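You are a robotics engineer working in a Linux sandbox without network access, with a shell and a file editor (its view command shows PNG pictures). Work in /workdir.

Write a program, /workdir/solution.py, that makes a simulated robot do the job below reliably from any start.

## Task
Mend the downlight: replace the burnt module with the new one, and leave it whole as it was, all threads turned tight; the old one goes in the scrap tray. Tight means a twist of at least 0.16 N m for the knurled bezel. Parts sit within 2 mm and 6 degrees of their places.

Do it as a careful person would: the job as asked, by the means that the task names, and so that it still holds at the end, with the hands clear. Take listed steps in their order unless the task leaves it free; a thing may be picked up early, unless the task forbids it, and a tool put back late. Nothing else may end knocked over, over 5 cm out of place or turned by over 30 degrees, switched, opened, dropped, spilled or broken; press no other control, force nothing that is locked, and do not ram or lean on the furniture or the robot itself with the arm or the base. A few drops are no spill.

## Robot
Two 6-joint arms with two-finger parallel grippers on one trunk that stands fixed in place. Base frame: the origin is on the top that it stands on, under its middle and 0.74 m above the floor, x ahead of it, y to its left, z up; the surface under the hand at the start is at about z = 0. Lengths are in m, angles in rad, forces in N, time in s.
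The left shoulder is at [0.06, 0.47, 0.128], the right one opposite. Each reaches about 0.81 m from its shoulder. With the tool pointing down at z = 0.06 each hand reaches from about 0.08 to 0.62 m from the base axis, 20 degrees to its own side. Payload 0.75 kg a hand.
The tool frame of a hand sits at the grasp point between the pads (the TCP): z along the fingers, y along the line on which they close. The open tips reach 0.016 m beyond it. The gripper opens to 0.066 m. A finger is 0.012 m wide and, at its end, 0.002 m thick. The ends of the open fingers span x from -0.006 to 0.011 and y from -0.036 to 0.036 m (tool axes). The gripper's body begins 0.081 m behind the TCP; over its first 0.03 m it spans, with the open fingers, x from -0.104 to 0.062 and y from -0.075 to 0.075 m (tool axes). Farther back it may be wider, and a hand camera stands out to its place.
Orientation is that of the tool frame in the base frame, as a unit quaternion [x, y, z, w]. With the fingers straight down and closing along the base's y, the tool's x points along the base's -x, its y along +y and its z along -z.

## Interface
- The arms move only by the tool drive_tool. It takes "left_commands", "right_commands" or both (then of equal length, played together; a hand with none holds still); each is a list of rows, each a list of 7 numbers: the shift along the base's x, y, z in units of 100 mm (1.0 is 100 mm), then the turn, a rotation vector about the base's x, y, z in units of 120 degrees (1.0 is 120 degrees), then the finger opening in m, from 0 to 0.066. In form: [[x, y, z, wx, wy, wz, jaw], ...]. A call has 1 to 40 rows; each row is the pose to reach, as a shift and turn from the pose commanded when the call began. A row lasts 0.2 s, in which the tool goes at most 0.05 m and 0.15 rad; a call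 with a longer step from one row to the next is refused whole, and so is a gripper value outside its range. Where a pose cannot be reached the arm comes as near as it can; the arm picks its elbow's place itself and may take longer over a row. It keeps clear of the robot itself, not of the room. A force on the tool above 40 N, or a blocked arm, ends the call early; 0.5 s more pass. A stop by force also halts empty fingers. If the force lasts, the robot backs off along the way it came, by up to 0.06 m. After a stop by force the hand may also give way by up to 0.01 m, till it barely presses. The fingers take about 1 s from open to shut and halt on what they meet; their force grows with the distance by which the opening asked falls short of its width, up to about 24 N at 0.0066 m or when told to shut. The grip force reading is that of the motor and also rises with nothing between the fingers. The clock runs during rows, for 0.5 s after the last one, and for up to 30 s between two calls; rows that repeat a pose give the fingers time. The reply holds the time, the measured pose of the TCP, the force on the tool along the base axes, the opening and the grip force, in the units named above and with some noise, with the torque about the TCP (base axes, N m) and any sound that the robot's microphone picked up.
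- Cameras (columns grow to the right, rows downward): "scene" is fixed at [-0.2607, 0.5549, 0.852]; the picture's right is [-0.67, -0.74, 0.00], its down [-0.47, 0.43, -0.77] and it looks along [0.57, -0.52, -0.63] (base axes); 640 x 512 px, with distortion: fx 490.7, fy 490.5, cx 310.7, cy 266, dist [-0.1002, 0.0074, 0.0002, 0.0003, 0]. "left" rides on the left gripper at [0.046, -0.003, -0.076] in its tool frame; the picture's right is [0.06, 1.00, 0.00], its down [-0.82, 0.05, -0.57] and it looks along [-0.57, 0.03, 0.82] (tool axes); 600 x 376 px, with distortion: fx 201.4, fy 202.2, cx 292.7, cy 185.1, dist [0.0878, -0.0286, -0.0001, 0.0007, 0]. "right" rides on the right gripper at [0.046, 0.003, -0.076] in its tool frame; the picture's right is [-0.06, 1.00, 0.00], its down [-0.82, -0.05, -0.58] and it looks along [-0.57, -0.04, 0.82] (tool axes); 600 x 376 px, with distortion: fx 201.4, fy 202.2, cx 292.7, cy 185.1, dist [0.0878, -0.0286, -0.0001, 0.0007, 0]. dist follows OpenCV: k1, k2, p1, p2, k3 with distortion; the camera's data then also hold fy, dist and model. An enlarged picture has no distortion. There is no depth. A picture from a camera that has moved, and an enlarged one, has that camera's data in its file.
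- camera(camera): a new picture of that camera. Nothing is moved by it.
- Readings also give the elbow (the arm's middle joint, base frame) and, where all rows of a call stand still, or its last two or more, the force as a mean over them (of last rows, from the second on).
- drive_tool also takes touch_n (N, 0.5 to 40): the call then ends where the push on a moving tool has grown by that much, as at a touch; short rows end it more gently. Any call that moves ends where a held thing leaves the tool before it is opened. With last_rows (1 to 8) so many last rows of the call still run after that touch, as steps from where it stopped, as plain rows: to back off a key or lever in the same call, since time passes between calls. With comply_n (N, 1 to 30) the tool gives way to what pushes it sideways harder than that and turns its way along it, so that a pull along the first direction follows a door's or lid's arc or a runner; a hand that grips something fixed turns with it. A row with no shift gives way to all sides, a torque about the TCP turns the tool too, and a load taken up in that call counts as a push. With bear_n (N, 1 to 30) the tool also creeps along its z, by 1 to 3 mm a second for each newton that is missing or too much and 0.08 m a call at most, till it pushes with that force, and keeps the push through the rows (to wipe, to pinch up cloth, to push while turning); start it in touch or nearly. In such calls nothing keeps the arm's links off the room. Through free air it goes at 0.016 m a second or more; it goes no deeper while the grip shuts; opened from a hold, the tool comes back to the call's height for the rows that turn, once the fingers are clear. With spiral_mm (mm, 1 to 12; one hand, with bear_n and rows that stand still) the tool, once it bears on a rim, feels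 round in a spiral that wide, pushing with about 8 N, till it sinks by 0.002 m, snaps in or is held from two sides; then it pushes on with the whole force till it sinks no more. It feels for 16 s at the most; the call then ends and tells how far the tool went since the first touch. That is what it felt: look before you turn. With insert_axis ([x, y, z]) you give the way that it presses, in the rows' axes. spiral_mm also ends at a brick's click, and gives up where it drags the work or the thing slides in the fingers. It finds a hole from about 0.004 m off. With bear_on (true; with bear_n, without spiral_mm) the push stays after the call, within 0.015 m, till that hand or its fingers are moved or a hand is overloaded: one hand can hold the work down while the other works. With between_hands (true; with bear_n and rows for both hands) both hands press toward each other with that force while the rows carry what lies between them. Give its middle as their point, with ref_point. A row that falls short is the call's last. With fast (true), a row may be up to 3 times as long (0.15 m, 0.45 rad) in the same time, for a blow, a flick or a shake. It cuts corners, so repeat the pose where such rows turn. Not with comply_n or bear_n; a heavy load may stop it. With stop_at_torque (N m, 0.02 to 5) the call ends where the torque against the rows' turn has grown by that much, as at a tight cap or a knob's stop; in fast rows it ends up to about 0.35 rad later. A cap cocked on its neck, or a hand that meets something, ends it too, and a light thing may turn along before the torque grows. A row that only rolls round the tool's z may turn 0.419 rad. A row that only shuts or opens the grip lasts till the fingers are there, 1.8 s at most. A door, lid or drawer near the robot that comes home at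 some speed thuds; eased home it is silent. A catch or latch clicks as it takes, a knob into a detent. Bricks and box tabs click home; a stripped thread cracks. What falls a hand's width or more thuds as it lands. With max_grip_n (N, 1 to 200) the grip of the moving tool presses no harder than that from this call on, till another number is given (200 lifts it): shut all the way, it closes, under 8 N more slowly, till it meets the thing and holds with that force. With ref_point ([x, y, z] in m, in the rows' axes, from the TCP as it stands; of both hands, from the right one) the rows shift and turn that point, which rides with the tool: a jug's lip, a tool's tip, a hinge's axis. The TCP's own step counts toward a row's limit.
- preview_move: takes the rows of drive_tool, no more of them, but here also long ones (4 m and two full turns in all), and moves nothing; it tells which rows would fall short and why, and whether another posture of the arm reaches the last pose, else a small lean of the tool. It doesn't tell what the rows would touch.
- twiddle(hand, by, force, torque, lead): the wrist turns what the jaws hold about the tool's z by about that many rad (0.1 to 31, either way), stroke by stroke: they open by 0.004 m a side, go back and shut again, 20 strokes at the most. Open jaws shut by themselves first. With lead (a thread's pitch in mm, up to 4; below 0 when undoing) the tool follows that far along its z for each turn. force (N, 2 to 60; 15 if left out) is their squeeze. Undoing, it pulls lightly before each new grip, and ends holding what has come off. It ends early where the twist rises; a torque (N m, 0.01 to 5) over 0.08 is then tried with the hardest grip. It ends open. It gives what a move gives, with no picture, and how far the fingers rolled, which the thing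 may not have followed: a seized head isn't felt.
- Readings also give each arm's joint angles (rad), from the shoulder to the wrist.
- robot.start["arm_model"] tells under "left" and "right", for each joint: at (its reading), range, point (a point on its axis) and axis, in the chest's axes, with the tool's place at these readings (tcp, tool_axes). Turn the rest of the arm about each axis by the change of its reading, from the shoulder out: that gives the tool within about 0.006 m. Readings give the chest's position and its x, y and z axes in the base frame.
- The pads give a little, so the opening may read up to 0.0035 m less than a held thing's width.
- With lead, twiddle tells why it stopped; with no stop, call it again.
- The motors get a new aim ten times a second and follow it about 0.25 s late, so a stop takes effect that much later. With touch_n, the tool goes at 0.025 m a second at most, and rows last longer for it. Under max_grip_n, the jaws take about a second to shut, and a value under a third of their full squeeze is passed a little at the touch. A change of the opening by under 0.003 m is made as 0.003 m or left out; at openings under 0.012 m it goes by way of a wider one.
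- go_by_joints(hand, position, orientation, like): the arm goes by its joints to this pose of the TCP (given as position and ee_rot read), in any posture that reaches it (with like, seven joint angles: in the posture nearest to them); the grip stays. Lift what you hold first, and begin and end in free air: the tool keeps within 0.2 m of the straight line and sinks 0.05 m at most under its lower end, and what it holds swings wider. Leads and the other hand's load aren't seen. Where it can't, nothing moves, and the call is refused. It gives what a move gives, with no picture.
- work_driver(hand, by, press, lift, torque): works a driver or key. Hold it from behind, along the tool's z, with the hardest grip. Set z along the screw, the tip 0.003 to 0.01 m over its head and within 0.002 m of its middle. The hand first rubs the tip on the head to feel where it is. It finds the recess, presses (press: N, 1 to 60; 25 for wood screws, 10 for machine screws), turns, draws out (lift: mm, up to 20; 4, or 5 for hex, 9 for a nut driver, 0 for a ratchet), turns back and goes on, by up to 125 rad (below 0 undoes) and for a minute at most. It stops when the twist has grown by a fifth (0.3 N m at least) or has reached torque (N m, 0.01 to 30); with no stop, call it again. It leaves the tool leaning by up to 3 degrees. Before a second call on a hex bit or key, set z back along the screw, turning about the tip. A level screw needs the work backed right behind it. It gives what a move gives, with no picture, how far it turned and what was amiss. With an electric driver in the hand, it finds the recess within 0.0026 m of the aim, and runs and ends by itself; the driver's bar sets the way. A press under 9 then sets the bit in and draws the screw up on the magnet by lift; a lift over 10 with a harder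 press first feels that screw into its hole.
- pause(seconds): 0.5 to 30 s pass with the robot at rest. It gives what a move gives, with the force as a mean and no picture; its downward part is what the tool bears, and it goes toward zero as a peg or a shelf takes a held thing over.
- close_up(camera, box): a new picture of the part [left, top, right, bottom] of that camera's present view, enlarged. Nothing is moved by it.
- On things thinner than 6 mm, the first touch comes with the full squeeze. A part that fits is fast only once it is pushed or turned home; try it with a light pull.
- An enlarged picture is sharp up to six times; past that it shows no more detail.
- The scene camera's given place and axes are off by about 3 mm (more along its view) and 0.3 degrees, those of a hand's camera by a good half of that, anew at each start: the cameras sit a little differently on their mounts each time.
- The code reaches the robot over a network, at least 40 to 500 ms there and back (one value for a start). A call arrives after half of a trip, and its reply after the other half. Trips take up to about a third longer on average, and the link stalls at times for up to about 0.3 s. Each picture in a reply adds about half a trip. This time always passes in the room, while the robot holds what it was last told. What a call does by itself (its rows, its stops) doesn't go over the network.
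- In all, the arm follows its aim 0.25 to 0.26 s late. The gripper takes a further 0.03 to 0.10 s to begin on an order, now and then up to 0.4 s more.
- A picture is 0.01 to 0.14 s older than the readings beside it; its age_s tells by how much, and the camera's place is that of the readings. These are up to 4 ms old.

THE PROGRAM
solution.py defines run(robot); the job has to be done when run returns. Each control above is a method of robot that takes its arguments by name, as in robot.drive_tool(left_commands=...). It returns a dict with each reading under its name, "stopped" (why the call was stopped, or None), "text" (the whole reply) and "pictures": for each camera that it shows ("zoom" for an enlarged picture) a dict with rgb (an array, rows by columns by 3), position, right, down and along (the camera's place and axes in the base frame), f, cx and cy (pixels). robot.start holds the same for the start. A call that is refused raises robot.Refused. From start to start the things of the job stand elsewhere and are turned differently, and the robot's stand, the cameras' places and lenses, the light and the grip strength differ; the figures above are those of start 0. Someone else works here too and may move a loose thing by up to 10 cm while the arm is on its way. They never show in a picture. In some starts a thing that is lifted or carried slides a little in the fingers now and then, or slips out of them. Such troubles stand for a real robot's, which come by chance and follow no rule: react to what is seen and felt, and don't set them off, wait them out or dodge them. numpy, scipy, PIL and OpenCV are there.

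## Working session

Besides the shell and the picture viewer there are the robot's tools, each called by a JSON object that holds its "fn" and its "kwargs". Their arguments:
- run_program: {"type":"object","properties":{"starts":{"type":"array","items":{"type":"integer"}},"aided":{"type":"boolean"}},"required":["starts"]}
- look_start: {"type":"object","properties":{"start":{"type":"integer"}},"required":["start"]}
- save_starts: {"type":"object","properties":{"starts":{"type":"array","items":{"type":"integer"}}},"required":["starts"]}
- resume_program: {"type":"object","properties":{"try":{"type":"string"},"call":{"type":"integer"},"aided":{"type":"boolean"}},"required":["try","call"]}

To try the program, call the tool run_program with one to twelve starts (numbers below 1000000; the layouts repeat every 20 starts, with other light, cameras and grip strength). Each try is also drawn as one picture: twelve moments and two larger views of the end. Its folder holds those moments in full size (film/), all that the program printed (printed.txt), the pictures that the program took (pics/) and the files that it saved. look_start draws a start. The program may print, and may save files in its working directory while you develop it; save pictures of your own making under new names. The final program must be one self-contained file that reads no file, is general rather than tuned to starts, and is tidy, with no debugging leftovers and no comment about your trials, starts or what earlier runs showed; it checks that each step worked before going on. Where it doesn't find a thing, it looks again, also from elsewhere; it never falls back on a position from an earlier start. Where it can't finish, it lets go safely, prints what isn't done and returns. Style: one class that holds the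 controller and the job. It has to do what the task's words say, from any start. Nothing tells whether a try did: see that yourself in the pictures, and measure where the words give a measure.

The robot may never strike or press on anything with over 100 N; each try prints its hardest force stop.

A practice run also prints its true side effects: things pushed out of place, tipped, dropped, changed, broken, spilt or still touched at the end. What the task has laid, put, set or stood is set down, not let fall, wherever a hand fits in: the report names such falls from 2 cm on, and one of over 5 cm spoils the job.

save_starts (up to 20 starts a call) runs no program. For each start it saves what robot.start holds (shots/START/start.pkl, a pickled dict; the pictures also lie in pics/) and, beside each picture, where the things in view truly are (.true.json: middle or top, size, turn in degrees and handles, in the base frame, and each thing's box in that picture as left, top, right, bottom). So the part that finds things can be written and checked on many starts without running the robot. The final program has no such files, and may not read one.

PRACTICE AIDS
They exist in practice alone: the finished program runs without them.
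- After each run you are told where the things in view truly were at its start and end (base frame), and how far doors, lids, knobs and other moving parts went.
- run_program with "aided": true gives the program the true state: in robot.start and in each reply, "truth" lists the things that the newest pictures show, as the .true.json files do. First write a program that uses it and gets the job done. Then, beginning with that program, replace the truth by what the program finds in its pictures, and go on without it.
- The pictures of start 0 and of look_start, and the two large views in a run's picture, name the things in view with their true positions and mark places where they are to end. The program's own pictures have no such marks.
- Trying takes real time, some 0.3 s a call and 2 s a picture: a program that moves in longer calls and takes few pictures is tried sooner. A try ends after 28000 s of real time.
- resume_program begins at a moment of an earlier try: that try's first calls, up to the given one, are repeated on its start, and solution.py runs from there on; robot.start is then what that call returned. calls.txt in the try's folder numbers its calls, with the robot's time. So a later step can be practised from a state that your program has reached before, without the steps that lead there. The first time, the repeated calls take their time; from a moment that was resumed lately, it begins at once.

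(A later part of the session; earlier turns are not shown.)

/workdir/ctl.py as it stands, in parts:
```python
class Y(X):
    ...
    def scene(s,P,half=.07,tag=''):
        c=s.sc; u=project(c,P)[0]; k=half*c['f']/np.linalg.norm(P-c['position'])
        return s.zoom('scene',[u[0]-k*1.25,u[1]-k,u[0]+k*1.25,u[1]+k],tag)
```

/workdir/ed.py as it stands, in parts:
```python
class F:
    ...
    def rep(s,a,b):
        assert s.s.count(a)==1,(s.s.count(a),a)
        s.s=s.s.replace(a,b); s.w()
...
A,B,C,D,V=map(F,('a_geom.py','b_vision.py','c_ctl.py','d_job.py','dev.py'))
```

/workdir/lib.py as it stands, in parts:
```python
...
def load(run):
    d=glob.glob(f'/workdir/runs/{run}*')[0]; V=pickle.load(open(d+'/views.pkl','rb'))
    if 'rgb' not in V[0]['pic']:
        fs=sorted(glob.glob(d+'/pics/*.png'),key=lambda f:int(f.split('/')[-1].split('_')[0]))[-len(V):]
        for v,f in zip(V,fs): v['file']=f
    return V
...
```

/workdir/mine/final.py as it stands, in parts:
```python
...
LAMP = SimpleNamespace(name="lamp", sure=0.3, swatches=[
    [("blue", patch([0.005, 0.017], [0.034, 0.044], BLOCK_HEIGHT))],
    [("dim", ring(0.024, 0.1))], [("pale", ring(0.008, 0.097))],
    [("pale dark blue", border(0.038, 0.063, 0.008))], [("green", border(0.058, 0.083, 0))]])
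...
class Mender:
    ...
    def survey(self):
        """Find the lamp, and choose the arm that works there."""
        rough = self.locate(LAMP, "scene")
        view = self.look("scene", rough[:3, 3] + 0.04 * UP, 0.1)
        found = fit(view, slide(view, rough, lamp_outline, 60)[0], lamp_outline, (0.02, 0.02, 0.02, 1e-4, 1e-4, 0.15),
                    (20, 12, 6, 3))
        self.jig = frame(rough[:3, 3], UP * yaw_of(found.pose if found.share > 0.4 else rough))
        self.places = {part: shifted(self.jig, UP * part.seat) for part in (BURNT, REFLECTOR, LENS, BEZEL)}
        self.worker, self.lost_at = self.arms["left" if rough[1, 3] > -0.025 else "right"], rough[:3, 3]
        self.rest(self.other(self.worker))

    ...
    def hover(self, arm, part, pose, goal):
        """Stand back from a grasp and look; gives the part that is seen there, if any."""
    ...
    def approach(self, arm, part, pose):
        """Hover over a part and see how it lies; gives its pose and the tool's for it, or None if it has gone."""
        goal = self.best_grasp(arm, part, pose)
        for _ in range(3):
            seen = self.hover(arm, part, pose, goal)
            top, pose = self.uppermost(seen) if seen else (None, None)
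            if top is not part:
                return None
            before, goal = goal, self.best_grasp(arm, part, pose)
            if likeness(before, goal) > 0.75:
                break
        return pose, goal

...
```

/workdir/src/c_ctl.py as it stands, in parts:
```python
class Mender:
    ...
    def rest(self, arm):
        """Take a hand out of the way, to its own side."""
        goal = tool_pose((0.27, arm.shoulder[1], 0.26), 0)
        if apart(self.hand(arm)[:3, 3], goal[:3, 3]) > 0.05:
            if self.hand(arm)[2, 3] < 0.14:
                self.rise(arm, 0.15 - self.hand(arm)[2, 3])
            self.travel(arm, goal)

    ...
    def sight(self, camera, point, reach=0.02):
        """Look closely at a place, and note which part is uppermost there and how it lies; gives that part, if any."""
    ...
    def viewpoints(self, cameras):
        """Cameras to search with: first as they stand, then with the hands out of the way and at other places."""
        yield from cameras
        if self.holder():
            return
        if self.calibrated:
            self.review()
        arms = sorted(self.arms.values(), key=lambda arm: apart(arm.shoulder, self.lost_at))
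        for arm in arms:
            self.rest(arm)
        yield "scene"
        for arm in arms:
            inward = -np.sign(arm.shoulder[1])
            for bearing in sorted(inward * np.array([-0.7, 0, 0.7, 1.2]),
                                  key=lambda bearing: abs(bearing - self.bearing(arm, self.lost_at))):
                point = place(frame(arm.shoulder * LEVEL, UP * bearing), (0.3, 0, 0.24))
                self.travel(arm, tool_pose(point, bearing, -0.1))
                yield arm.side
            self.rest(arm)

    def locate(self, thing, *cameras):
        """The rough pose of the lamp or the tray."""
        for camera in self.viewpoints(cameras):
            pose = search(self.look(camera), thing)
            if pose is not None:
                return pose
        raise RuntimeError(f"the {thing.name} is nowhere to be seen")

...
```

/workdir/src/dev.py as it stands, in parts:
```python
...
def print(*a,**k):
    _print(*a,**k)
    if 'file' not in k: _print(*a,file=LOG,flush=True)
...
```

```bash
cd /workdir; cat src/a_geom.py; cat src/dev.py src/z_run.py src/x7.py src/x9.py; cat fin.sh b.sh sm.sh lg.sh
```

```text
"""Mend a downlight: swap its burnt module for the new one and screw it together again."""
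from collections import namedtuple
from contextlib import suppress
from functools import partial
from itertools import islice
from operator import itemgetter
from types import SimpleNamespace

import cv2
import numpy as np
from numpy.linalg import inv, norm
from scipy.spatial.transform import Rotation

UP = np.array([0.0, 0.0, 1.0])
LEVEL = np.array([1.0, 1.0, 0.0])
DOWN = np.diag([-1.0, 1.0, -1.0, 1.0])
OPEN = 0.066
PADS = np.array([0.0, 0.0, 0.012])  # the place in the tool's frame where parts are held
HOVER = 0.06  # how far a hand stands back from a part to look at it
LEAN = 0.25  # of the fingers, as a rule
LEANS = -0.72, 0.98  # beyond these the gripper's body meets the bench
REACH = 0.575  # level, from the shoulder
JOINTS = [0, 1, 3, 4, 5, 6]
MIRROR = np.array([-1.0, 1, 1, -1, 1, -1])  # makes the left joints count like the right ones
PLAY = np.array([5.5, 10.0, 8.5, 2.0, 2.5, 7.0]) / 1e3  # how far each joint trails its aim
SAG = np.array([0, 0.012, 0.014, 0, 0, 0])  # how far each joint hangs below its aim
LOWEST, HIGHEST = np.array([(-3, 3), (-1.78, 1.2), (0.35, 3.08), (-3, 3), (-1.8, 2.18), (-np.inf, np.inf)]).T
ROLL_LIMIT = 2.8
TIGHT_HEIGHT = 0.0485  # of the bezel's foot
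TIGHT_TWIST = 0.16
TRAY_FLOOR = 0.004
BLOCK_HEIGHT = 0.031
MOST_STEPS, MOST_TROUBLES = 100, 14
FAINT, CLEAR = 35, 60  # scores of a fit that may be a part, and of one that surely is

# Spread of the arm's errors: joint offsets, give under gravity, camera mount, foot of the arm.
ARM_ERRORS = np.r_[[0.035] * 6, 0, 0.02, 0.01, 0, 0.01, 0, [0.002] * 3, [0.004] * 3, 0.008, 0.008, 0.004]


# ---------------------------------------------------------------- geometry

def frame(shift=(0, 0, 0), turn=(0, 0, 0)):
    pose = np.eye(4)
    pose[:3, :3] = cv2.Rodrigues(np.array(turn, float))[0]
    pose[:3, 3] = shift
    return pose


def pose_of(position, axes):
    return frame(position, Rotation.from_matrix(np.array(axes, float).T).as_rotvec())


def turn_of(pose):
    return Rotation.from_matrix(pose[:3, :3]).as_rotvec()


def twist_of(pose):
    return np.r_[pose[:3, 3], turn_of(pose)]


def place(pose, points):
    return np.asarray(points, float) @ pose[:3, :3].T + pose[:3, 3]


def shifted(pose, by):
    return frame(by) @ pose


def unit(v):
    return v / (norm(v, axis=-1, keepdims=True) + 1e-12)


def wrap(angle, period=2 * np.pi):
    return (angle + period / 2) % period - period / 2


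def yaw_of(pose):
    return np.arctan2(pose[1, 0], pose[0, 0])


def heading_of(tool):
    """The way a hand faces: at right angles to the line on which it closes."""
    return np.arctan2(-tool[0, 1], tool[1, 1])


def tilt_of(pose):
    return np.arccos(np.clip(pose[2, 2], -1, 1))


def swing(a, b):
    """The shortest turn that takes direction a to direction b."""
    axis = np.cross(a, b)
    return unit(axis) * np.arctan2(norm(axis), a @ b)


def tool_pose(point, heading, lean=0.0):
    """Fingers down with their pads at a point, their tips leaning forward."""
    return frame(point, UP * heading) @ DOWN @ frame(turn=(0, -lean, 0)) @ frame(-PADS)


def lean_of(up):
    """How far a tool leans forward, given the direction in its frame that points up."""
    return np.arctan2(-up[0], -up[2])


def apart(a, b):
    """The level distance between points."""
    return norm((a - b)[..., :2], axis=-1)


def likeness(a, b):
    """One for equal poses; it fades over a few centimetres or half a radian."""
    return np.exp(-np.square(twist_of(inv(a) @ b) / np.repeat([0.03, 0.6], 3)).sum())


def ramp(x, low, high):
    return np.clip((x - low) / (high - low), 0, 1)


# ---------------------------------------------------------------- kinematics

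def forward(arm, q):
    """Tool pose and Jacobian at the joint angles q."""
    pose, axes, points = np.eye(4), [], []
    for axis, point, angle in zip(arm.axes, arm.points, q - arm.zero):
        axes.append(pose[:3, :3] @ axis)
        points.append(place(pose, point))
        link = frame(turn=axis * angle)
        link[:3, 3] = point - link[:3, :3] @ point
        pose = pose @ link
    pose = pose @ arm.tool
    axes = np.array(axes)
    return pose, np.vstack([np.cross(axes, pose[:3, 3] - points).T, axes.T])


def inverse(arm, goal, q, offsets=0.0):
    """Readings near q of joints with some offsets, for a tool pose or as close to it as the arm gets."""
    q = np.clip(q, LOWEST, HIGHEST)
    for _ in range(25):
        pose, jac = forward(arm, q + offsets)
        error = np.r_[goal[:3, 3] - pose[:3, 3], turn_of(goal @ inv(pose))]
        if np.abs(error).max() < 1e-5:
            break
        downhill = jac.T @ error
        jac *= np.where(downhill < 0, q > LOWEST, q < HIGHEST)
        step = np.linalg.solve(jac.T @ jac + (1e-5 + 0.02 * error @ error) * np.eye(6), jac.T @ error)
        q = np.clip(q + step * min(1, 0.4 / (np.abs(step).max() + 1e-9)), LOWEST, HIGHEST)
    return q


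def is_easy(q):
    """Whether joint angles keep clear of their limits, with the wrist well bent."""
    within = (LOWEST + 0.1 < q).all() and (q < HIGHEST - 0.1).all()
    return within and q[4] > 0.4 and abs(q[3]) < 1.9 and abs(q[5]) < ROLL_LIMIT


def short_steps(arm, start, end):
    """The step between two sets of joint angles, cut into pieces that fit into a row."""
    step = twist_of(inv(forward(arm, start)[0]) @ forward(arm, end)[0])
    turn_limit = 0.41 if np.array_equal(start[:5], end[:5]) else 0.14
    stops = np.linspace(start, end, int(max(norm(step[:3]) / 0.046, norm(step[3:]) / turn_limit)) + 2)
    return [end] if len(stops) == 2 else [q for a, b in zip(stops, stops[1:]) for q in short_steps(arm, a, b)]


def joint_offsets(arm, q, errors):
    return errors[:6] + errors[6:12] * forward(arm, q)[1][2]


def true_tool(arm, q, errors):
    """Where the tool really is when the joints read q."""
    return shifted(forward(arm, q + joint_offsets(arm, q, errors))[0], errors[18:])


def true_camera(arm, q, errors):
    return true_tool(arm, q, errors) @ frame(errors[12:15], errors[15:18]) @ arm.mount


import pickle, base64
np.set_printoptions(precision=2, suppress=True, linewidth=170)
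NAMED={p.name:p for p in PARTS}
LOG=open('log.txt','w'); _print=print
def print(*a,**k):
    _print(*a,**k)
    if 'file' not in k: _print(*a,file=LOG,flush=True)
_recognise=recognise; LAST={}
def recognise(view,points,reach,vague):
    f=_recognise(view,points,reach,vague); LAST.update(found=f,points=points,reach=reach); return f
class Dev(Mender):
    def __init__(s, robot, load=None):
        s.log=[]; s.views=[]; s.n=0; s.depth=0; s.k=0
        if load:
            d=pickle.loads(base64.b64decode(load)); s.__dict__.update(d); s.robot=robot; s.state=dict(robot.start); s.depth=0
            s.places={NAMED[n]:p for n,p in s.places.items()}
            for a in s.arms.values(): a.part=a.part and NAMED[a.part]
            for k,l in s.lenses.items(): l['rgb']=np.zeros(l['rgb'],np.uint8)
            s.ask('pause',seconds=.5)
        else: super().__init__(robot)
    def p(s,*a): print(f'{s.n:3d} {s.state.get("clock",0):5.0f}'+'  '*s.depth,*a,file=LOG,flush=True)
    def ask(s, control, **a):
        r=super().ask(control, **a); s.n+=1
        s.log.append((control,a,{k:v for k,v in r.items() if k not in('pictures','text')}))
        x=[l for l in r['text'].split('\n') if l and not l.startswith(('left','right','chest','clock')) and control in('drive_tool','pause')]
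        if x: s.p('>>',x)
        return r
    def mark(s):
        d={k:v for k,v in s.__dict__.items() if k not in('robot','state','log','views','places','arms','worker')}
        d['arms']={k:SimpleNamespace(**{**vars(a),'part':a.part and a.part.name}) for k,a in s.arms.items()}; d['worker']=s.worker and d['arms'][s.worker.side]
        d['places']={p.name:x for p,x in s.places.items()}
        d['lenses']={k:{**l,'rgb':np.shape(l['rgb'])} for k,l in s.lenses.items()}
        open('marks.txt','a').write(f'{s.n} '+base64.b64encode(pickle.dumps(d)).decode()+'\n')
    def works(s,action):
        s.mark(); s.p('====',action.__name__,{p.name[:4]:(middle_of(p,x)*1e3).round().astype(int).tolist()+[round(np.degrees(tilt_of(x)))] for p,x in s.places.items()}); return super().works(action)
    def look(s,camera,centre=None,radius=0.):
        v=super().look(camera,centre,radius); s.views.append(dict(n=s.n,tag=camera,pic={k:x for k,x in v.lens.items() if k!='rgb'},pose=v.pose,jig=s.jig,centre=centre)); return v
    def told(s,part,pose): return f'{part.name} at {(base_of(part,pose)-s.jig[:3,3]*s.at_lamp(pose[:3,3]))*1e3} tilt {np.degrees(tilt_of(pose)):.1f} yaw {np.degrees(yaw_of(pose)):.1f}'
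    def sight(s,camera,point,reach=.02):
        LAST.clear(); r=super().sight(camera,point,reach); f=LAST.get('found')
        if LAST: s.views[-1].update(points={p.name:x for p,x in LAST['points'][::-1]},reach=reach,part=f and f.part.name,found=f and f.pose)
        s.p('sight',camera,point*1e3,[p.name[:4] for p,_ in LAST.get('points',[])],f and f'share {f.share:.2f} score {f.score:.0f} '+s.told(f.part,f.pose)+('' if r else ' REJECTED')); return r
    def scan(s,camera,part):
        s.p('scan',camera,part.name); k=len(s.views); posts=s.obstacles(lamp=BEZEL.seat+BEZEL.height)
        try: return super().scan(camera,part)
        finally: s.views[k].update(scan=part.name,posts=posts,near=s.lost_at)
    def inspect(s,arm,part,guess):
        pose=super().inspect(arm,part,guess); s.views[-1].update(part=part.name,guess=guess,found=pose)
        s.p('inspect',None if pose is None else s.told(part,pose)+f' d {(middle_of(part,pose)-middle_of(part,guess))*1e3} {np.degrees(norm(pose[:3,2]-guess[:3,2])):.1f}'); return pose
    def correct(s,arm,view,found,known,leeway):
        h=s.hand(arm); r=super().correct(arm,view,found,known,leeway); s.p('correct',r is not None,f'share {found.share:.2f}',twist_of(inv(h)@s.hand(arm))*1e3); return r
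    def locate(s,thing,*c):
        r=super().locate(thing,*c); s.p('locate',thing.name,r[:2,3]*1e3,round(np.degrees(yaw_of(r)))); return r
    def nudge(s,arm,shift,turn):
        super().nudge(arm,shift,turn); s.say(arm,'. %5.1f'%(shift[2]*1e3),s.tip(arm))
    def grip(s,arm,o): super().grip(arm,o); s.say(arm,'grip')
    def roll(s,arm,angle,pace=.4,**o): r=super().roll(arm,angle,pace,**o); s.say(arm,'roll %.2f'%angle); return r
    def travel(s,arm,goal,height=None): super().travel(arm,goal,height); s.say(arm,'travel err %s'%((s.hand(arm)-goal)[:3,3]*1e3).round(1))
    def say(s,arm,t='',point=PADS):
        T=s.hand(arm); h=arm.side; P=T@arm.held if arm.part else T
        s.p(t,h[0],((place(T,point)-(0 if s.jig is None else s.jig[:3,3]))*1e3).round(1),'tilt',np.degrees(P[:2,2]).round(1),'q6 %.2f'%arm.q[5],'F',s.state[h+'_contact_force'],'M',s.state[h+'_ft_torque'],'w',s.state[h+'_grip_width'])
    def save(s): pickle.dump(s.log,open('log.pkl','wb')); pickle.dump(s.views,open('views.pkl','wb'))
def traced(name):
    def f(s,*a,**k):
        s.p(name.upper(),*[getattr(x,'name',None) or getattr(x,'side',None) or (x if isinstance(x,(str,float)) else x*1e3 if np.shape(x)==(3,) else '') for x in a]); s.depth+=1
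        try: return getattr(Mender,name)(s,*a,**k)
        finally: s.depth-=1
    setattr(Dev,name,f)
for n_ in 'survey calibrate approach grasp take let_go set_down scrap seat unload review clasp unscrew tighten snug find rest settle creep'.split(): traced(n_)


def run(robot):
    Mender(robot).mend()
def run(robot):
    s=Dev(robot)
    try: s.mend()
    finally: s.save()
class Faulty(Dev):
    def plan(s):
        s.rng=np.random.default_rng(int(abs(s.state['left_position'][0]*1e4+s.state['right_position'][1]*1e8))+SEED); s.leg=0
        s.faults=set(s.rng.choice(6,2,replace=False).tolist())
    def deliver(s,arm):
        leg=s.leg; s.leg+=1
        if leg not in s.faults: return super().deliver(arm)
        r=s.rng; m=s.jig[:3,3]; b=s.bearing(arm,m); mode=r.choice(['edge','tumble'])
        if arm is not s.worker: mode='tumble'; m=s.hand(arm)[:3,3]*LEVEL
        a=r.uniform(0,6.28); way=np.array([np.cos(a),np.sin(a),0])
        if mode=='edge':
            top=max([NEW.entry]+[post_of(p,s.places[p])[2] for p in s.stack()])
            tool=s.carrying(arm,m+way*r.uniform(.005,.045)+UP*(top+r.uniform(.008,.02)),b)
        else:
            way[0]=-abs(way[0]); tool=tool_pose(m+way*r.uniform(.08,.13)+UP*r.uniform(.07,.11),b,r.choice([-.5,-.3,.7,.9]))
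        s.hop(arm,tool); print('FAULT',mode,arm.part.name,((place(s.hand(arm),PADS)-s.jig[:3,3])*1e3).round())
        s.grip(arm,OPEN); s.grip(arm,0)
        raise RuntimeError('dropped')
SEED=1
def run(robot):
    s=Faulty(robot); s.plan()
    try: s.mend()
    finally: s.save()
#!/bin/bash
cd /workdir/src; cat a_geom.py b_vision.py c_ctl.py d_job.py z_run.py > ../mine/final.py; python -m py_compile ../mine/final.py
#!/bin/bash
cd /workdir/src; cat a_geom.py b_vision.py c_ctl.py $( [ -f d_job.py ] && echo d_job.py ) dev.py "$@" > ../solution.py; python -m py_compile ../solution.py
#!/bin/bash
# sm.sh run [from to]: the log without the single moves
./lg.sh $1 ${2:-0} ${3:-99999} ${4:-170} | grep -v -E '^ ?[0-9]+ [0-9]+ (\. |travel|roll|grip|SETTLE|CREEP|REST|LET_GO|CLASP|GRASP|APPROACH|SNUG|correct True)'
#!/bin/bash
# lg.sh run from to
awk -v a=$2 -v b=$3 '{n=$1+0; if($1 ~ /^[0-9]+$/) cur=n; if(cur>=a && cur<=b) print}' /workdir/runs/$1*/log.txt | sed 's/  */ /g; s/\[ /[/g; s/array//g' | cut -c1-${4:-150}
```

```bash
cd /workdir; ls runs | tail -30; ls runs/043* | head -30; cat show.py; cat lib.py | head -60; cat ed.py
```

```text
041_start90
041_start91
041_start92
041_start93
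041_start94
041_start95
042_start100
042_start101
042_start102
042_start103
042_start104
042_start105
042_start106
042_start107
042_start108
042_start109
042_start110
042_start111
043_start112
043_start113
043_start114
043_start115
043_start116
043_start117
043_start118
043_start119
043_start120
043_start121
043_start122
043_start123
runs/043_start112:
calls.txt
film
film.png
log.pkl
log.txt
marks.txt
pics
printed.txt
solution.py
views.pkl

runs/043_start113:
calls.txt
film
film.png
log.pkl
log.txt
marks.txt
pics
printed.txt
solution.py
views.pkl

runs/043_start114:
calls.txt
film
film.png
log.pkl
log.txt
from lib import *
run=sys.argv[1]; ns=[int(x) for x in sys.argv[4:]]
V=[v for v in load(run) if v['n'] in ns]; ims=[]
for v in V:
    im=Image.open(v['file']).convert('RGB'); ImageDraw.Draw(im).text((3,3),f"{v['n']} {v['tag']}",fill=(255,0,255)); ims.append(im)
montage(ims,'mine/show.png',int(sys.argv[2]),float(sys.argv[3]))
import pickle,sys,glob,json
exec(open('/workdir/src/a_geom.py').read()); exec(open('/workdir/src/b_vision.py').read())
from PIL import Image, ImageDraw
np.set_printoptions(precision=2, suppress=True, linewidth=170)
def load(run):
    d=glob.glob(f'/workdir/runs/{run}*')[0]; V=pickle.load(open(d+'/views.pkl','rb'))
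    if 'rgb' not in V[0]['pic']:
        fs=sorted(glob.glob(d+'/pics/*.png'),key=lambda f:int(f.split('/')[-1].split('_')[0]))[-len(V):]
        for v,f in zip(V,fs): v['file']=f
    return V
def vw(v):
    return make_view(v['pic'] if 'rgb' in v['pic'] else {**v['pic'],'rgb':np.array(Image.open(v['file']).convert('RGB'))},v['pose'])
def overlay(view,pose,outline,reach=3,sc=2,im=None):
    im=im or Image.fromarray(np.clip(view.image,0,255).astype(np.uint8)).resize(tuple(sc*np.array(view.light.shape[::-1])),Image.BICUBIC); d=ImageDraw.Draw(im)
    seen=inv(view.pose)@pose
    pts,pix,nor,w=match_edges(view,seen,outline,reach); p0=project(view.lens,place(seen,pts)) if len(pts) else []
    for a,b,ww in zip(p0,pix,w):
        a=(a+.5)*sc; ok=ww>.3 and norm(a/sc-.5-b)<1.2
        d.ellipse([a[0]-1.5,a[1]-1.5,a[0]+1.5,a[1]+1.5],fill=(0,255,255) if ok else (255,0,255) if ww>.3 else (255,0,0))
    return im
def montage(ims,out,cols=3,sc=.5):
    w=int(max(i.width for i in ims)*sc);h=int(max(i.height for i in ims)*sc)
    M=Image.new('RGB',(w*cols,h*((len(ims)+cols-1)//cols)))
    for k,i in enumerate(ims): M.paste(i.resize((int(i.width*sc),int(i.height*sc)),Image.LANCZOS),((k%cols)*w,(k//cols)*h))
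    M.save(out)
def ortho(view,centre,z,half=.03,res=1e-4):
    g=np.arange(-half,half,res); X,Y=np.meshgrid(g,-g)
    P=np.stack([X+centre[0],Y+centre[1],X*0+z],-1)
    return sample(view.image,project(view.lens,place(inv(view.pose),P)))
from scipy.optimize import least_squares
def bundle(views,poses,make,P,free,rounds=(6,4,3,3),sp=(.001,)*3+(.01,)*3,tag=''):
    """make(P)->outline; P dict in mm"""
    P=dict(P); X=np.zeros((len(views),6)); sp=np.array(sp)
    for i,(v,p) in enumerate(zip(views,poses)):
        X[i]=twist_of(inv(p)@fit(v,p,make(P),sp*3,reaches=(4,3)).pose)
    for reach in rounds:
        obs=[]
        for i,(v,p) in enumerate(zip(views,poses)):
            seen=inv(v.pose)@p@frame(X[i,:3],X[i,3:]); eye=inv(seen)[:3,3]; O=make(P)(eye)
            D={k:make({**P,k:P[k]+1e-4})(eye) for k in free}
            for j,e in enumerate(O):
                pts,pix,nor,w=match_edges(v,seen,lambda _:[e],reach)
                if not len(pts): continue
                idx=[norm(e[0][0]-q,axis=1).argmin() for q in pts]
                d=np.stack([(D[k][j][0][0][idx]-pts)/1e-4 if len(D[k][j][0][0])==len(e[0][0]) else 0*pts for k in free],-1)
                obs.append((i,j,pts,pix,nor,w,d))
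        def res(x,split=False):
            dp=x[:len(free)]; Y=x[len(free):].reshape(-1,6)*sp; R=[]
            for i,j,pts,pix,nor,w,d in obs:
                seen=inv(views[i].pose)@poses[i]@frame(Y[i,:3],Y[i,3:])
                R.append(((project(views[i].lens,place(seen,pts+d@dp))-pix)*nor).sum(1)*(1 if split else np.sqrt(w)))
            return R if split else np.concatenate(R+[.3*x[len(free):],dp*.3])
        x=least_squares(res,np.r_[np.zeros(len(free)),(X/sp).ravel()],loss='cauchy',f_scale=.5).x
        for k,d in zip(free,x): P[k]+=d
        X=x[len(free):].reshape(-1,6)*sp
    R=res(x,True); print(tag,{k:round(float(P[k]),2) for k in free})
    for j in sorted({o[1] for o in obs}):
        r=np.concatenate([r for r,o in zip(R,obs) if o[1]==j]); w=np.concatenate([o[5] for o in obs if o[1]==j]); g=(np.abs(r)<1.2)&(w>.3)
        print('  edge',j,'n',len(r),'good %.2f rms %.2f mean %.2f'%(g.mean(),np.sqrt((r[g]**2).mean()),r[g].mean()))

class F:
    def __init__(s,n): s.n='/workdir/src/'+n; s.s=open(s.n).read()
    def rep(s,a,b):
        assert s.s.count(a)==1,(s.s.count(a),a)
        s.s=s.s.replace(a,b); s.w()
    def cut(s,a,b,new):
        i=s.s.index(a); j=s.s.index(b,i) if b else len(s.s)
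        s.s=s.s[:i]+new+s.s[j:]; s.w()
    def w(s): open(s.n,'w').write(s.s)
A,B,C,D,V=map(F,('a_geom.py','b_vision.py','c_ctl.py','d_job.py','dev.py'))
```

View /workdir/mine/show.png

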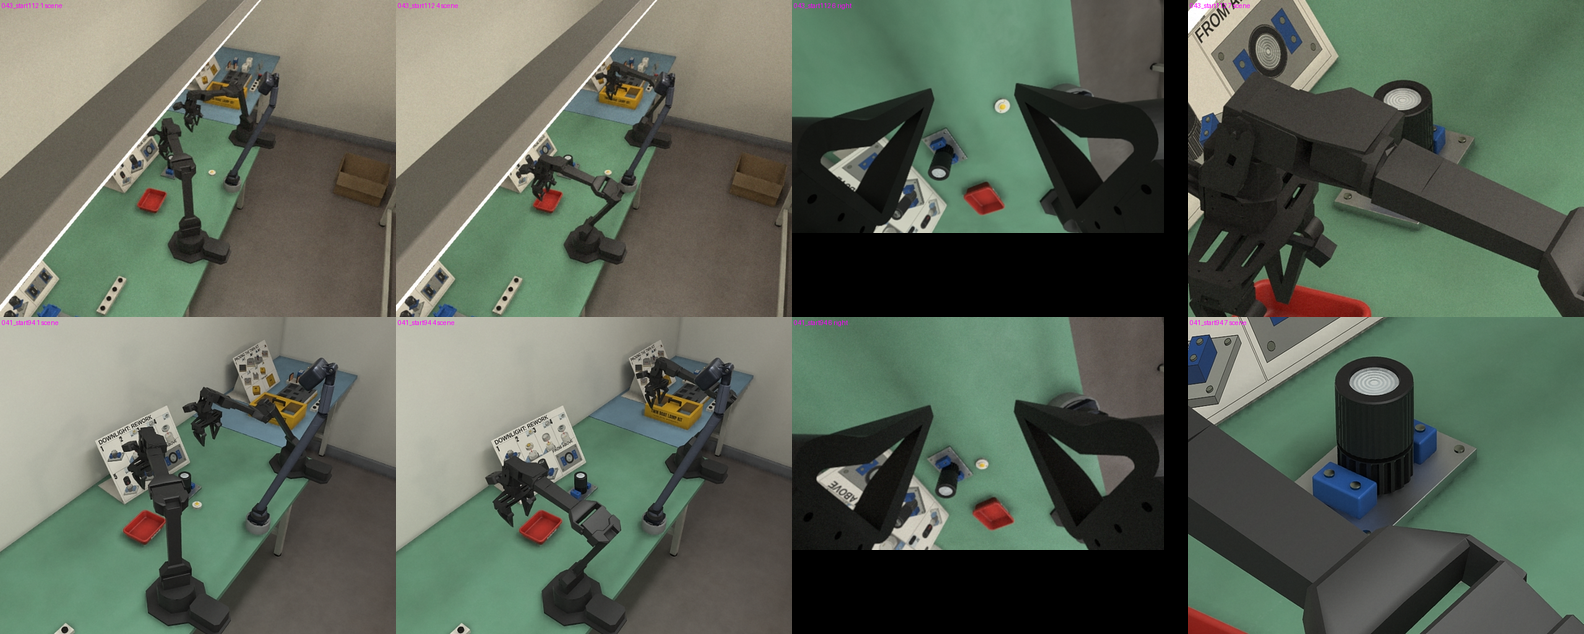

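```bash
cd /workdir; cat > an90.py <<'E'
from lib import *
import os
cams={}
for d in sorted(glob.glob('runs/*_start*')):
    f=sorted(glob.glob(d+'/pics/*scene.json'))
    if f:
        j=json.load(open(f[0])); cams[int(d.split('start')[1])]=np.array(j['position'])
C=np.array(list(cams.values())); print(len(C)); print(C.min(0),C.max(0),C.mean(0))
for k in sorted(cams,key=lambda k:-cams[k][1])[:14]: print(k,cams[k])
pickle.dump(cams,open('mine/cams.pkl','wb'))
E
python an90.py; ls shots | head -50 | tr '\n' ' '; python - <<'E'
import pickle,glob
s=pickle.load(open(sorted(glob.glob('/workdir/shots/*/start.pkl'))[0],'rb'))
print(s['arm_model']['left'])
E
```

```text
104
[-0.79 -0.91  0.32] [0.17 1.6  1.54] [-0.22  0.05  0.84]
112 [-0.42  1.6   1.54]
85 [-0.66  1.41  1.3 ]
94 [-0.45  1.09  1.16]
114 [-0.39  1.08  1.21]
31 [-0.52  1.    1.33]
20 [-0.53  0.92  0.82]
57 [0.1  0.86 0.42]
68 [-0.79  0.78  0.95]
91 [-0.54  0.74  0.93]
59 [-0.6   0.73  0.81]
121 [-0.31  0.7   0.82]
123 [-0.47  0.69  0.88]
30 [-0.29  0.68  1.09]
58 [-0.44  0.66  0.82]
0 1 10 11 12 13 14 15 16 17 18 19 2 3 4 5 6 60 61 62 63 64 65 66 67 68 69 7 70 71 72 73 74 75 76 77 78 79 8 9 {'at': [0.00489, -0.02758, 0.0, 1.33273, -0.00175, 1.8572, 0.00349], 'range': [[-3.05433, 3.05433], [-1.81514, 1.22173], [0.0, 0.0], [0.03491, 3.10669], [-3.05433, 3.05433], [-1.8326, 2.19911], [-3.05433, 3.05433]], 'point': [[0.06, 0.47, -0.048], [0.06, 0.47, 0.0], [0.06, 0.47, 0.0], [0.1113, 0.4697, 0.3016], [0.3042, 0.4688, 0.3541], [0.4007, 0.4683, 0.3803], [0.3986, 0.4685, 0.2756]], 'axis': [[0.0, 0.0, -1.0], [0.005, 1.0, 0.0], [0.0, 0.0, 0.0], [0.005, 1.0, 0.0], [-0.9649, 0.0048, -0.2625], [0.0045, 1.0, 0.0016], [0.0207, -0.0017, 0.9998]], 'slides': [False, False, False, False, False, False, False], 'tcp': [0.3967, 0.4687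, 0.1806], 'tool_axes': [[-0.9998, 0.0002, 0.0199], [0.0002, 1.0, 0.0017], [-0.0199, 0.0017, -0.9998]]}
```

```bash
cd /workdir; ./sm.sh 043_start116 0 40 | head -40; ./sm.sh 043_start112 0 420 | grep -v -E 'inspect|correct' | head -90
```

```text
 0 0 ==== step {}
 0 0 SURVEY
 6 15 locate lamp [368. -4.] 0
 8 21 ==== step {'burn': [368, -4, 68, 0], 'refl': [368, -4, 80, 0], 'lens': [368, -4, 91, 0], 'beze': [368, -4, 79, 0]}
 9 21 locate scrap tray [352. 292.] 0
 9 21 ==== step {'burn': [368, -4, 68, 0], 'refl': [368, -4, 80, 0], 'lens': [368, -4, 91, 0], 'beze': [368, -4, 79, 0]}
 9 21 FIND
 9 21 scan scene new module
 11 21 sight scene [336.67 91.67 0. ] ['new '] None
 12 21 sight scene [395. 160. 0.] ['new '] None
 13 21 sight scene [440. 170. 0.] ['new '] None
 13 21 scan left new module
 15 21 sight left [406.25 15. 0. ] ['new ', 'new '] None
 16 21 sight left [345. 160. 0.] ['new '] None
 16 21 scan right new module
 18 21 sight right [517.5 -340. 0. ] ['new '] None
 18 21 scan scene new module
 20 21 sight scene [339.17 91.67 0. ] ['new '] None
 21 21 sight scene [395.5 161.5 0. ] ['new '] None
 22 21 sight scene [440. 172.5 0. ] ['new '] None
 23 56 scan right new module
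 25 56 sight right [508.75 76.25 0. ] ['new '] None
 26 56 sight right [435. 250. 0.] ['new '] None
 27 56 sight right [525. -335. 0.] ['new '] None
 28 65 scan right new module
 30 65 sight right [451.79 63.57 0. ] ['new '] share 0.68 score 102 new module at [448.27 72.93 -0.52] tilt 0.3 yaw 133.3
 30 65 ==== step {'burn': [368, -4, 68, 0], 'refl': [368, -4, 80, 0], 'lens': [368, -4, 91, 0], 'beze': [368, -4, 79, 0], 'new ': [448, 73, 8, 0]}
 30 65 CALIBRATE
 0 0 ==== step {}
 0 0 SURVEY
 6 15 locate lamp [368. 20.] 10
 8 21 ==== step {'burn': [368, 20, 68, 0], 'refl': [368, 20, 80, 0], 'lens': [368, 20, 91, 0], 'beze': [368, 20, 79, 0]}
 9 21 locate scrap tray [348. 280.] 0
 9 21 ==== step {'burn': [368, 20, 68, 0], 'refl': [368, 20, 80, 0], 'lens': [368, 20, 91, 0], 'beze': [368, 20, 79, 0]}
 9 21 FIND
 9 21 scan scene new module
 11 21 sight scene [340.83 -70. 0. ] ['new '] None
 12 21 sight scene [137.22 -78.33 0. ] ['new '] share 0.82 score 141 new module at [132.6 -65.36 2.84] tilt 0.4 yaw 49.6
 12 21 ==== step {'burn': [368, 20, 68, 0], 'refl': [368, 20, 80, 0], 'lens': [368, 20, 91, 0], 'beze': [368, 20, 79, 0], 'new ': [133, -65, 8, 0]}
 12 21 CALIBRATE
 26 64 ==== step {'burn': [368, 20, 68, 0], 'refl': [368, 20, 80, 0], 'lens': [368, 20, 91, 0], 'beze': [368, 20, 79, 0], 'new ': [133, -65, 8, 0]}
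 26 64 UNSCREW
 70 134 ==== step {'burn': [368, 20, 68, 0], 'refl': [368, 20, 80, 0], 'lens': [368, 20, 91, 0], 'beze': [368, 20, 79, 0], 'new ': [133, -65, 8, 0]}
 70 134 TAKE bezel
 72 136 sight left [368.08 19.86 79.17] ['burn', 'refl', 'lens', 'refl', 'beze', 'beze', 'beze', 'beze'] share 0.85 score 127 bezel at [-0.2 0.12 52.85] tilt 0.2 yaw 0.0
 95 156 ==== step {'burn': [368, 20, 68, 0], 'refl': [368, 20, 80, 0], 'lens': [368, 20, 91, 0], 'new ': [133, -65, 8, 0]}
 96 156 SET_DOWN left [270. 130. 0.]
110 169 sight left [269.73 129.41 26.34] ['beze'] share 0.96 score 154 bezel at [270.59 128.75 -0.18] tilt 0.4 yaw 0.0
110 169 ==== step {'burn': [368, 20, 68, 0], 'refl': [368, 20, 80, 0], 'lens': [368, 20, 91, 0], 'new ': [133, -65, 8, 0], 'beze': [271, 129, 26, 0]}
110 169 TAKE lens
112 171 sight left [368. 20. 84.] ['burn', 'refl', 'lens', 'refl'] share 0.96 score 222 reflector with its lens at [-0.18 -0.1 70.69] tilt 0.3 yaw 0.0
124 182 ==== step {'burn': [368, 20, 68, 0], 'new ': [133, -65, 8, 0], 'beze': [271, 129, 26, 0]}
125 182 SET_DOWN left [190. 20. 0.]
139 196 sight left [189.67 19.5 13.68] ['refl', 'lens', 'refl'] share 0.94 score 211 reflector with its lens at [190.59 18.85 0.01] tilt 0.1 yaw -0.0
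139 196 ==== step {'burn': [368, 20, 68, 0], 'new ': [133, -65, 8, 0], 'beze': [271, 129, 26, 0], 'refl': [191, 19, 9, 0], 'lens': [191, 19, 20, 0]}
139 196 TAKE burnt module
142 200 sight left [368. 20. 67.5] ['burn'] share 0.86 score 140 burnt module at [-0.06 -0.35 59.93] tilt 0.0 yaw -180.0
154 211 ==== step {'new ': [133, -65, 8, 0], 'beze': [271, 129, 26, 0], 'refl': [191, 19, 9, 0], 'lens': [191, 19, 20, 0]}
154 211 SCRAP left
157 215 locate scrap tray [356. 308.] 0
157 215 ==== step {'new ': [133, -65, 8, 0], 'beze': [271, 129, 26, 0], 'refl': [191, 19, 9, 0], 'lens': [191, 19, 20, 0]}
157 215 SCRAP left
160 219 locate scrap tray [356. 308.] 0
160 219 SET_DOWN left [356. 308. 4.]
171 231 sight left [356.23 307.47 12.17] ['burn'] share 0.69 score 90 burnt module at [356.53 307.7 3.2 ] tilt 0.1 yaw -119.9
171 231 ==== step {'new ': [133, -65, 8, 0], 'beze': [271, 129, 26, 0], 'refl': [191, 19, 9, 0], 'lens': [191, 19, 20, 0], 'burn': [357, 308, 11, 0]}
171 231 TAKE new module
174 237 sight left [132.6 -65.36 7.63] ['new '] None
174 237 ==== step {'beze': [271, 129, 26, 0], 'refl': [191, 19, 9, 0], 'lens': [191, 19, 20, 0], 'burn': [357, 308, 11, 0]}
174 237 FIND
174 237 scan scene new module
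176 237 sight scene [132.5 -62.5 0. ] ['new '] share 0.81 score 142 new module at [133.24 -67.34 1.01] tilt 0.5 yaw 49.4
176 237 ==== step {'beze': [271, 129, 26, 0], 'refl': [191, 19, 9, 0], 'lens': [191, 19, 20, 0], 'burn': [357, 308, 11, 0], 'new ': [133, -67, 8, 0]}
176 237 TAKE new module
179 245 sight left [133.24 -67.34 7.67] ['new '] None
179 245 ==== step {'beze': [271, 129, 26, 0], 'refl': [191, 19, 9, 0], 'lens': [191, 19, 20, 0], 'burn': [357, 308, 11, 0]}
179 245 FIND
179 245 scan scene new module
181 245 sight scene [337.14 -66.07 0. ] ['new '] None
182 245 sight scene [376.67 -85. 0. ] ['new '] share 0.70 score 39 new module at [378.8 -35.02 1.57] tilt 130.7 yaw 138.1 REJECTED
183 245 sight scene [391. 185. 0.] ['new '] None
183 245 scan left new module
184 245 scan right new module
186 245 sight right [362.5 -75. 0. ] ['new '] None
187 245 sight right [315. -75. 0.] ['new '] None
188 245 sight right [405. -65. 0.] ['new '] None
188 245 REVIEW
190 271 sight left [368. 20. 0.] ['new '] None
192 275 sight left [368. 20. 0.] ['new '] None
194 281 sight left [368. 20. 0.] ['new '] None
195 286 scan scene new module
197 286 sight scene [191.25 -37.5 0. ] ['new '] None
198 286 sight scene [348. -72. 0.] ['new '] None
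199 286 sight scene [152.86 31.43 0. ] ['new '] None
200 303 scan right new module
202 303 sight right [305. 440. 0.] ['new '] None
203 303 sight right [426.25 462.5 0. ] ['new '] None
204 303 sight right [388.33 465. 0. ] ['new '] None
205 314 scan right new module
207 314 sight right [165. 2.5 0. ] ['new '] None
208 314 sight right [29.5 -47.5 0. ] ['new '] None
209 314 sight right [350. -65. 0.] ['new '] None
210 322 scan right new module
212 322 sight right [388.33 -78.33 0. ] ['new '] None
213 322 sight right [352.5 -92.5 0. ] ['new '] None
214 329 scan right new module
217 334 scan left new module
219 334 sight left [503.33 -110. 0. ] ['new '] None
220 334 sight left [-5. 75. 0.] ['new '] None
221 334 sight left [532. 296. 0.] ['new '] None
222 343 scan left new module
224 343 sight left [33.33 56.67 0. ] ['new '] None
225 343 sight left [506.25 -117.5 0. ] ['new '] None
226 350 scan left new module
228 352 scan left new module
Trouble: the new module is nowhere to be seen.
230 354 ==== recover {'beze': [271, 129, 26, 0], 'refl': [191, 19, 9, 0], 'lens': [191, 19, 20, 0], 'burn': [357, 308, 11, 0]}
233 358 REVIEW
```

```bash
cd /workdir; cp -r src src_old10; python - <<'E'
from ed import *
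C.rep('''                yield arm.side
            self.rest(arm)''','''                yield arm.side if arm.side in cameras else "scene"
            self.rest(arm)''')
D.rep('''        rough = self.locate(LAMP, "scene")
''','''        try:
            rough = self.locate(LAMP, "scene")
        except RuntimeError:
            rough = self.locate(LAMP, *self.arms)
''')
D.rep('''            seen = self.hover(arm, part, pose, goal)
''','''            seen = self.hover(arm, part, pose, goal) or self.sight(arm.side, self.lost_at, 0.04)
''')
E
./b.sh x7.py
```

```text
(no output)
```

{"fn": "run_program", "kwargs": {"starts": [94,112,116,85]}}

```text
start 94: the program ran to its end; ended at 677 s after 481 calls; force stops 0; side effects: none; picture: runs/044_start94/film.png
truly, at the start (base frame, m): new module middle [0.271, 0.043, 0.008], turned 126.0 degrees; frosted lens middle [0.367, 0.0, 0.091], turned -90.0 degrees; knurled bezel middle [0.367, 0.0, 0.074], turned -90.0 degrees; scrap tray top [0.357, 0.285, 0.004], turned -87.0 degrees; scrap tray middle [0.357, 0.285, 0.018], turned -87.0 degrees; leaflet middle [0.602, -0.004, 0.133], turned -97.0 degrees
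truly, at the end (base frame, m): frosted lens middle [0.367, -0.001, 0.091], turned -88.0 degrees; knurled bezel middle [0.367, 0.0, 0.075], turned 155.0 degrees; burnt module middle [0.356, 0.284, 0.012], turned -63.0 degrees; scrap tray top [0.357, 0.285, 0.004], turned -87.0 degrees; scrap tray middle [0.357, 0.285, 0.018], turned -87.0 degrees
The bezel is down and holds a twist of over 0.24 N m.
The downlight is mended.

start 112: the program ran to its end; ended at 595 s after 484 calls; force stops 0; side effects: none; picture: runs/044_start112/film.png
truly, at the start (base frame, m): new module middle [0.142, -0.062, 0.008], turned -130.0 degrees; frosted lens middle [0.367, 0.0, 0.091], turned -90.0 degrees; knurled bezel middle [0.367, 0.0, 0.074], turned -90.0 degrees; scrap tray top [0.357, 0.285, 0.004], turned -87.0 degrees; scrap tray middle [0.357, 0.285, 0.018], turned -87.0 degrees; leaflet middle [0.618, 0.061, 0.133], turned -93.0 degrees
truly, at the end (base frame, m): frosted lens middle [0.367, -0.001, 0.091], turned -89.0 degrees; knurled bezel middle [0.367, 0.0, 0.074], turned 100.0 degrees; burnt module middle [0.357, 0.287, 0.012], turned -63.0 degrees; scrap tray top [0.357, 0.285, 0.004], turned -87.0 degrees; scrap tray middle [0.357, 0.285, 0.018], turned -87.0 degrees
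Trouble: something is in the way of the new module.
The bezel is down and holds a twist of over 0.26 N m.
The downlight is mended.

start 116: the program ran to its end; ended at 544 s after 428 calls; force stops 0; side effects: none; picture: runs/044_start116/film.png
truly, at the start (base frame, m): new module middle [0.449, 0.077, 0.008], turned -47.0 degrees; frosted lens middle [0.367, 0.0, 0.091], turned -90.0 degrees; knurled bezel middle [0.367, 0.0, 0.074], turned -90.0 degrees; scrap tray top [0.357, 0.285, 0.004], turned -87.0 degrees; leaflet middle [0.608, -0.119, 0.133], turned -88.0 degrees; scrap tray middle [0.357, 0.285, 0.018], turned -87.0 degrees
truly, at the end (base frame, m): frosted lens middle [0.368, 0.0, 0.091], turned -93.0 degrees; knurled bezel middle [0.367, 0.0, 0.075], turned 54.0 degrees; burnt module middle [0.357, 0.285, 0.012], turned -63.0 degrees; scrap tray top [0.357, 0.285, 0.004], turned -87.0 degrees; scrap tray middle [0.357, 0.285, 0.018], turned -87.0 degrees
The bezel is down and holds a twist of over 0.24 N m.
The downlight is mended.

start 85: the program ran to its end; ended at 527 s after 366 calls; force stops 0; side effects: none; picture: runs/044_start85/film.png
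truly, at the start (base frame, m): new module middle [0.289, -0.261, 0.008], turned -173.0 degrees; frosted lens middle [0.317, -0.1, 0.091], turned -90.0 degrees; knurled bezel middle [0.317, -0.1, 0.074], turned -90.0 degrees; scrap tray top [0.307, 0.185, 0.004], turned -87.0 degrees; scrap tray middle [0.307, 0.185, 0.018], turned -87.0 degrees; leaflet middle [0.565, -0.047, 0.133], turned -89.0 degrees
truly, at the end (base frame, m): frosted lens middle [0.318, -0.1, 0.091], turned -89.0 degrees; knurled bezel middle [0.317, -0.1, 0.075], turned 114.0 degrees; burnt module middle [0.308, 0.181, 0.012], turned -48.0 degrees; scrap tray top [0.307, 0.185, 0.004], turned -87.0 degrees; screw holder middle [0.217, 0.76, 0.008], turned -90.0 degrees; scrap tray middle [0.307, 0.185, 0.018], turned -87.0 degrees
The bezel is down and holds a twist of over 0.28 N m.
The downlight is mended.
```

```bash
cd /workdir; for s in 94 112 116; do ./sm.sh 044_start$s 0 40 | grep -E 'locate|====' | head -5|cut -c1-200; done; ./sm.sh 044_start112 150 330 | head -70
```

```text
 0 0 ==== step {}
 27 59 locate lamp [348. 26.] 10
 29 65 ==== step {'burn': [348, 26, 68, 0], 'refl': [348, 26, 80, 0], 'lens': [348, 26, 91, 0], 'beze': [348, 26, 79, 0]}
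 30 65 locate scrap tray [364. 288.] 0
 30 65 ==== step {'burn': [348, 26, 68, 0], 'refl': [348, 26, 80, 0], 'lens': [348, 26, 91, 0], 'beze': [348, 26, 79, 0]}
 0 0 ==== step {}
 27 54 locate lamp [368. 20.] 10
 29 60 ==== step {'burn': [368, 20, 68, 0], 'refl': [368, 20, 80, 0], 'lens': [368, 20, 91, 0], 'beze': [368, 20, 79, 0]}
 30 60 locate scrap tray [348. 280.] 0
 30 60 ==== step {'burn': [368, 20, 68, 0], 'refl': [368, 20, 80, 0], 'lens': [368, 20, 91, 0], 'beze': [368, 20, 79, 0]}
 0 0 ==== step {}
 6 15 locate lamp [364. 10.] 0
 8 20 ==== step {'burn': [364, 10, 68, 0], 'refl': [364, 10, 80, 0], 'lens': [364, 10, 91, 0], 'beze': [364, 10, 79, 0]}
 9 20 locate scrap tray [352. 292.] 0
 9 20 ==== step {'burn': [364, 10, 68, 0], 'refl': [364, 10, 80, 0], 'lens': [364, 10, 91, 0], 'beze': [364, 10, 79, 0]}
157 234 inspect reflector with its lens at [0.69 -1.13 88.75] tilt 1.0 yaw 0.1 d [0.45 0.54 -0.08] 0.2
157 234 ==== step {'burn': [368, 20, 68, 0], 'new ': [133, -65, 8, 0], 'beze': [271, 129, 26, 0]}
158 234 SET_DOWN left [190. 20. 0.]
161 238 inspect reflector with its lens at [191.85 19.33 14.81] tilt 0.4 yaw -18.0 d [1.2 -0.39 -1.24] 0.3
170 246 sight left [188.85 21.58 13.86] ['refl', 'lens', 'refl'] share 0.95 score 213 reflector with its lens at [189.74 20.46 -0.04] tilt 0.5 yaw -0.0
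170 246 ==== step {'burn': [368, 20, 68, 0], 'new ': [133, -65, 8, 0], 'beze': [271, 129, 26, 0], 'refl': [190, 20, 9, 0], 'lens': [190, 20, 20, 0]}
170 246 TAKE burnt module
173 250 sight left [368. 20. 67.5] ['burn'] share 0.84 score 136 burnt module at [-0.09 0.62 59.79] tilt 0.1 yaw -180.0
184 260 inspect burnt module at [-0.7 -0.63 80.35] tilt 0.9 yaw 179.9 d [-0.12 -0.32 0.4 ] 0.2
184 260 ==== step {'new ': [133, -65, 8, 0], 'beze': [271, 129, 26, 0], 'refl': [190, 20, 9, 0], 'lens': [190, 20, 20, 0]}
184 260 SCRAP left
186 264 inspect burnt module at [347.69 280.87 62.93] tilt 0.8 yaw -157.0 d [0.37 -0. 0.08] 0.1
187 264 locate scrap tray [356. 308.] 0
187 264 ==== step {'new ': [133, -65, 8, 0], 'beze': [271, 129, 26, 0], 'refl': [190, 20, 9, 0], 'lens': [190, 20, 20, 0]}
187 264 SCRAP left
189 269 inspect burnt module at [357.2 307.95 61.24] tilt 0.5 yaw -152.6 d [0.41 -0.01 0.21] 0.1
190 269 locate scrap tray [356. 308.] 0
190 269 SET_DOWN left [356. 308. 4.]
192 273 inspect burnt module at [355.07 308.55 15.97] tilt 0.2 yaw -152.5 d [0.43 -0.39 -0.07] 0.2
201 280 sight left [355.87 307.27 11.54] ['burn'] share 0.68 score 87 burnt module at [356.31 307.35 3.62] tilt 0.1 yaw 180.0
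201 280 ==== step {'new ': [133, -65, 8, 0], 'beze': [271, 129, 26, 0], 'refl': [190, 20, 9, 0], 'lens': [190, 20, 20, 0], 'burn': [356, 307, 11, 0]}
201 280 TAKE new module
204 287 sight left [132.5 -65.23 7.63] ['new '] None
205 287 sight left [132.5 -65.23 7.63] ['new '] share 0.87 score 157 new module at [142.98 -42.18 0.6 ] tilt 0.1 yaw 49.7
207 293 sight left [142.98 -42.18 7.5 ] ['new '] share 0.88 score 162 new module at [142.87 -42.33 0.39] tilt 0.1 yaw -130.4
215 300 inspect new module at [142.62 -44.22 12.51] tilt 0.7 yaw -130.2 d [-0.59 -0.85 0.28] 0.1
215 300 ==== step {'beze': [271, 129, 26, 0], 'refl': [190, 20, 9, 0], 'lens': [190, 20, 20, 0], 'burn': [356, 307, 11, 0]}
215 300 SEAT left
218 305 inspect new module at [-0.26 1.02 88.13] tilt 0.6 yaw -90.3 d [0.09 -0.26 0.59] 0.0
Trouble: something is in the way of the new module.
220 307 ==== recover {'beze': [271, 129, 26, 0], 'refl': [190, 20, 9, 0], 'lens': [190, 20, 20, 0], 'burn': [356, 307, 11, 0]}
222 309 UNLOAD left
246 331 REVIEW
249 335 sight left [368. 20. 0.] ['new '] share 0.61 score 40 new module at [-5.29 6.9 61.56] tilt 179.2 yaw -180.0 REJECTED
251 339 sight left [368. 20. 0.] ['new '] None
253 345 sight left [368. 20. 0.] ['new '] None
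253 345 ==== step {'beze': [271, 129, 26, 0], 'refl': [190, 20, 9, 0], 'lens': [190, 20, 20, 0], 'burn': [356, 307, 11, 0]}
253 345 FIND
253 345 scan scene new module
255 345 sight scene [142. 89. 0.] ['new '] share 0.85 score 152 new module at [141.74 85.43 1.04] tilt 0.4 yaw 14.6
255 345 ==== step {'beze': [271, 129, 26, 0], 'refl': [190, 20, 9, 0], 'lens': [190, 20, 20, 0], 'burn': [356, 307, 11, 0], 'new ': [142, 85, 8, 0]}
255 345 TAKE new module
257 350 sight left [141.74 85.43 7.64] ['new '] None
258 350 sight left [141.74 85.43 7.64] ['new '] share 0.85 score 154 new module at [150.99 110.04 0.27] tilt 0.1 yaw -165.1
260 360 sight left [150.99 110.07 7.5 ] ['new '] share 0.87 score 159 new module at [150.25 109.53 0.25] tilt 0.2 yaw 14.7
269 368 inspect new module at [150.9 108.87 12.65] tilt 1.0 yaw 15.0 d [0.5 -0.08 0.49] 0.2
269 368 ==== step {'beze': [271, 129, 26, 0], 'refl': [190, 20, 9, 0], 'lens': [190, 20, 20, 0], 'burn': [356, 307, 11, 0]}
269 368 SEAT left
272 375 inspect new module at [3.33 1.69 83.61] tilt 0.4 yaw -89.6 d [0.77 -0.83 -0.32] 0.3
287 387 inspect new module at [0.31 -0.2 84.32] tilt 0.2 yaw -89.8 d [0.44 -0.7 -0.06] 0.3
309 404 inspect new module at [0.17 0.47 84.05] tilt 0.4 yaw -90.1 d [0.59 -0.6 -0.12] 0.1
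323 415 inspect new module at [1.48 0.39 77.94] tilt 1.3 yaw -89.4 d [0.8 -0.67 -0.11] 0.4
```

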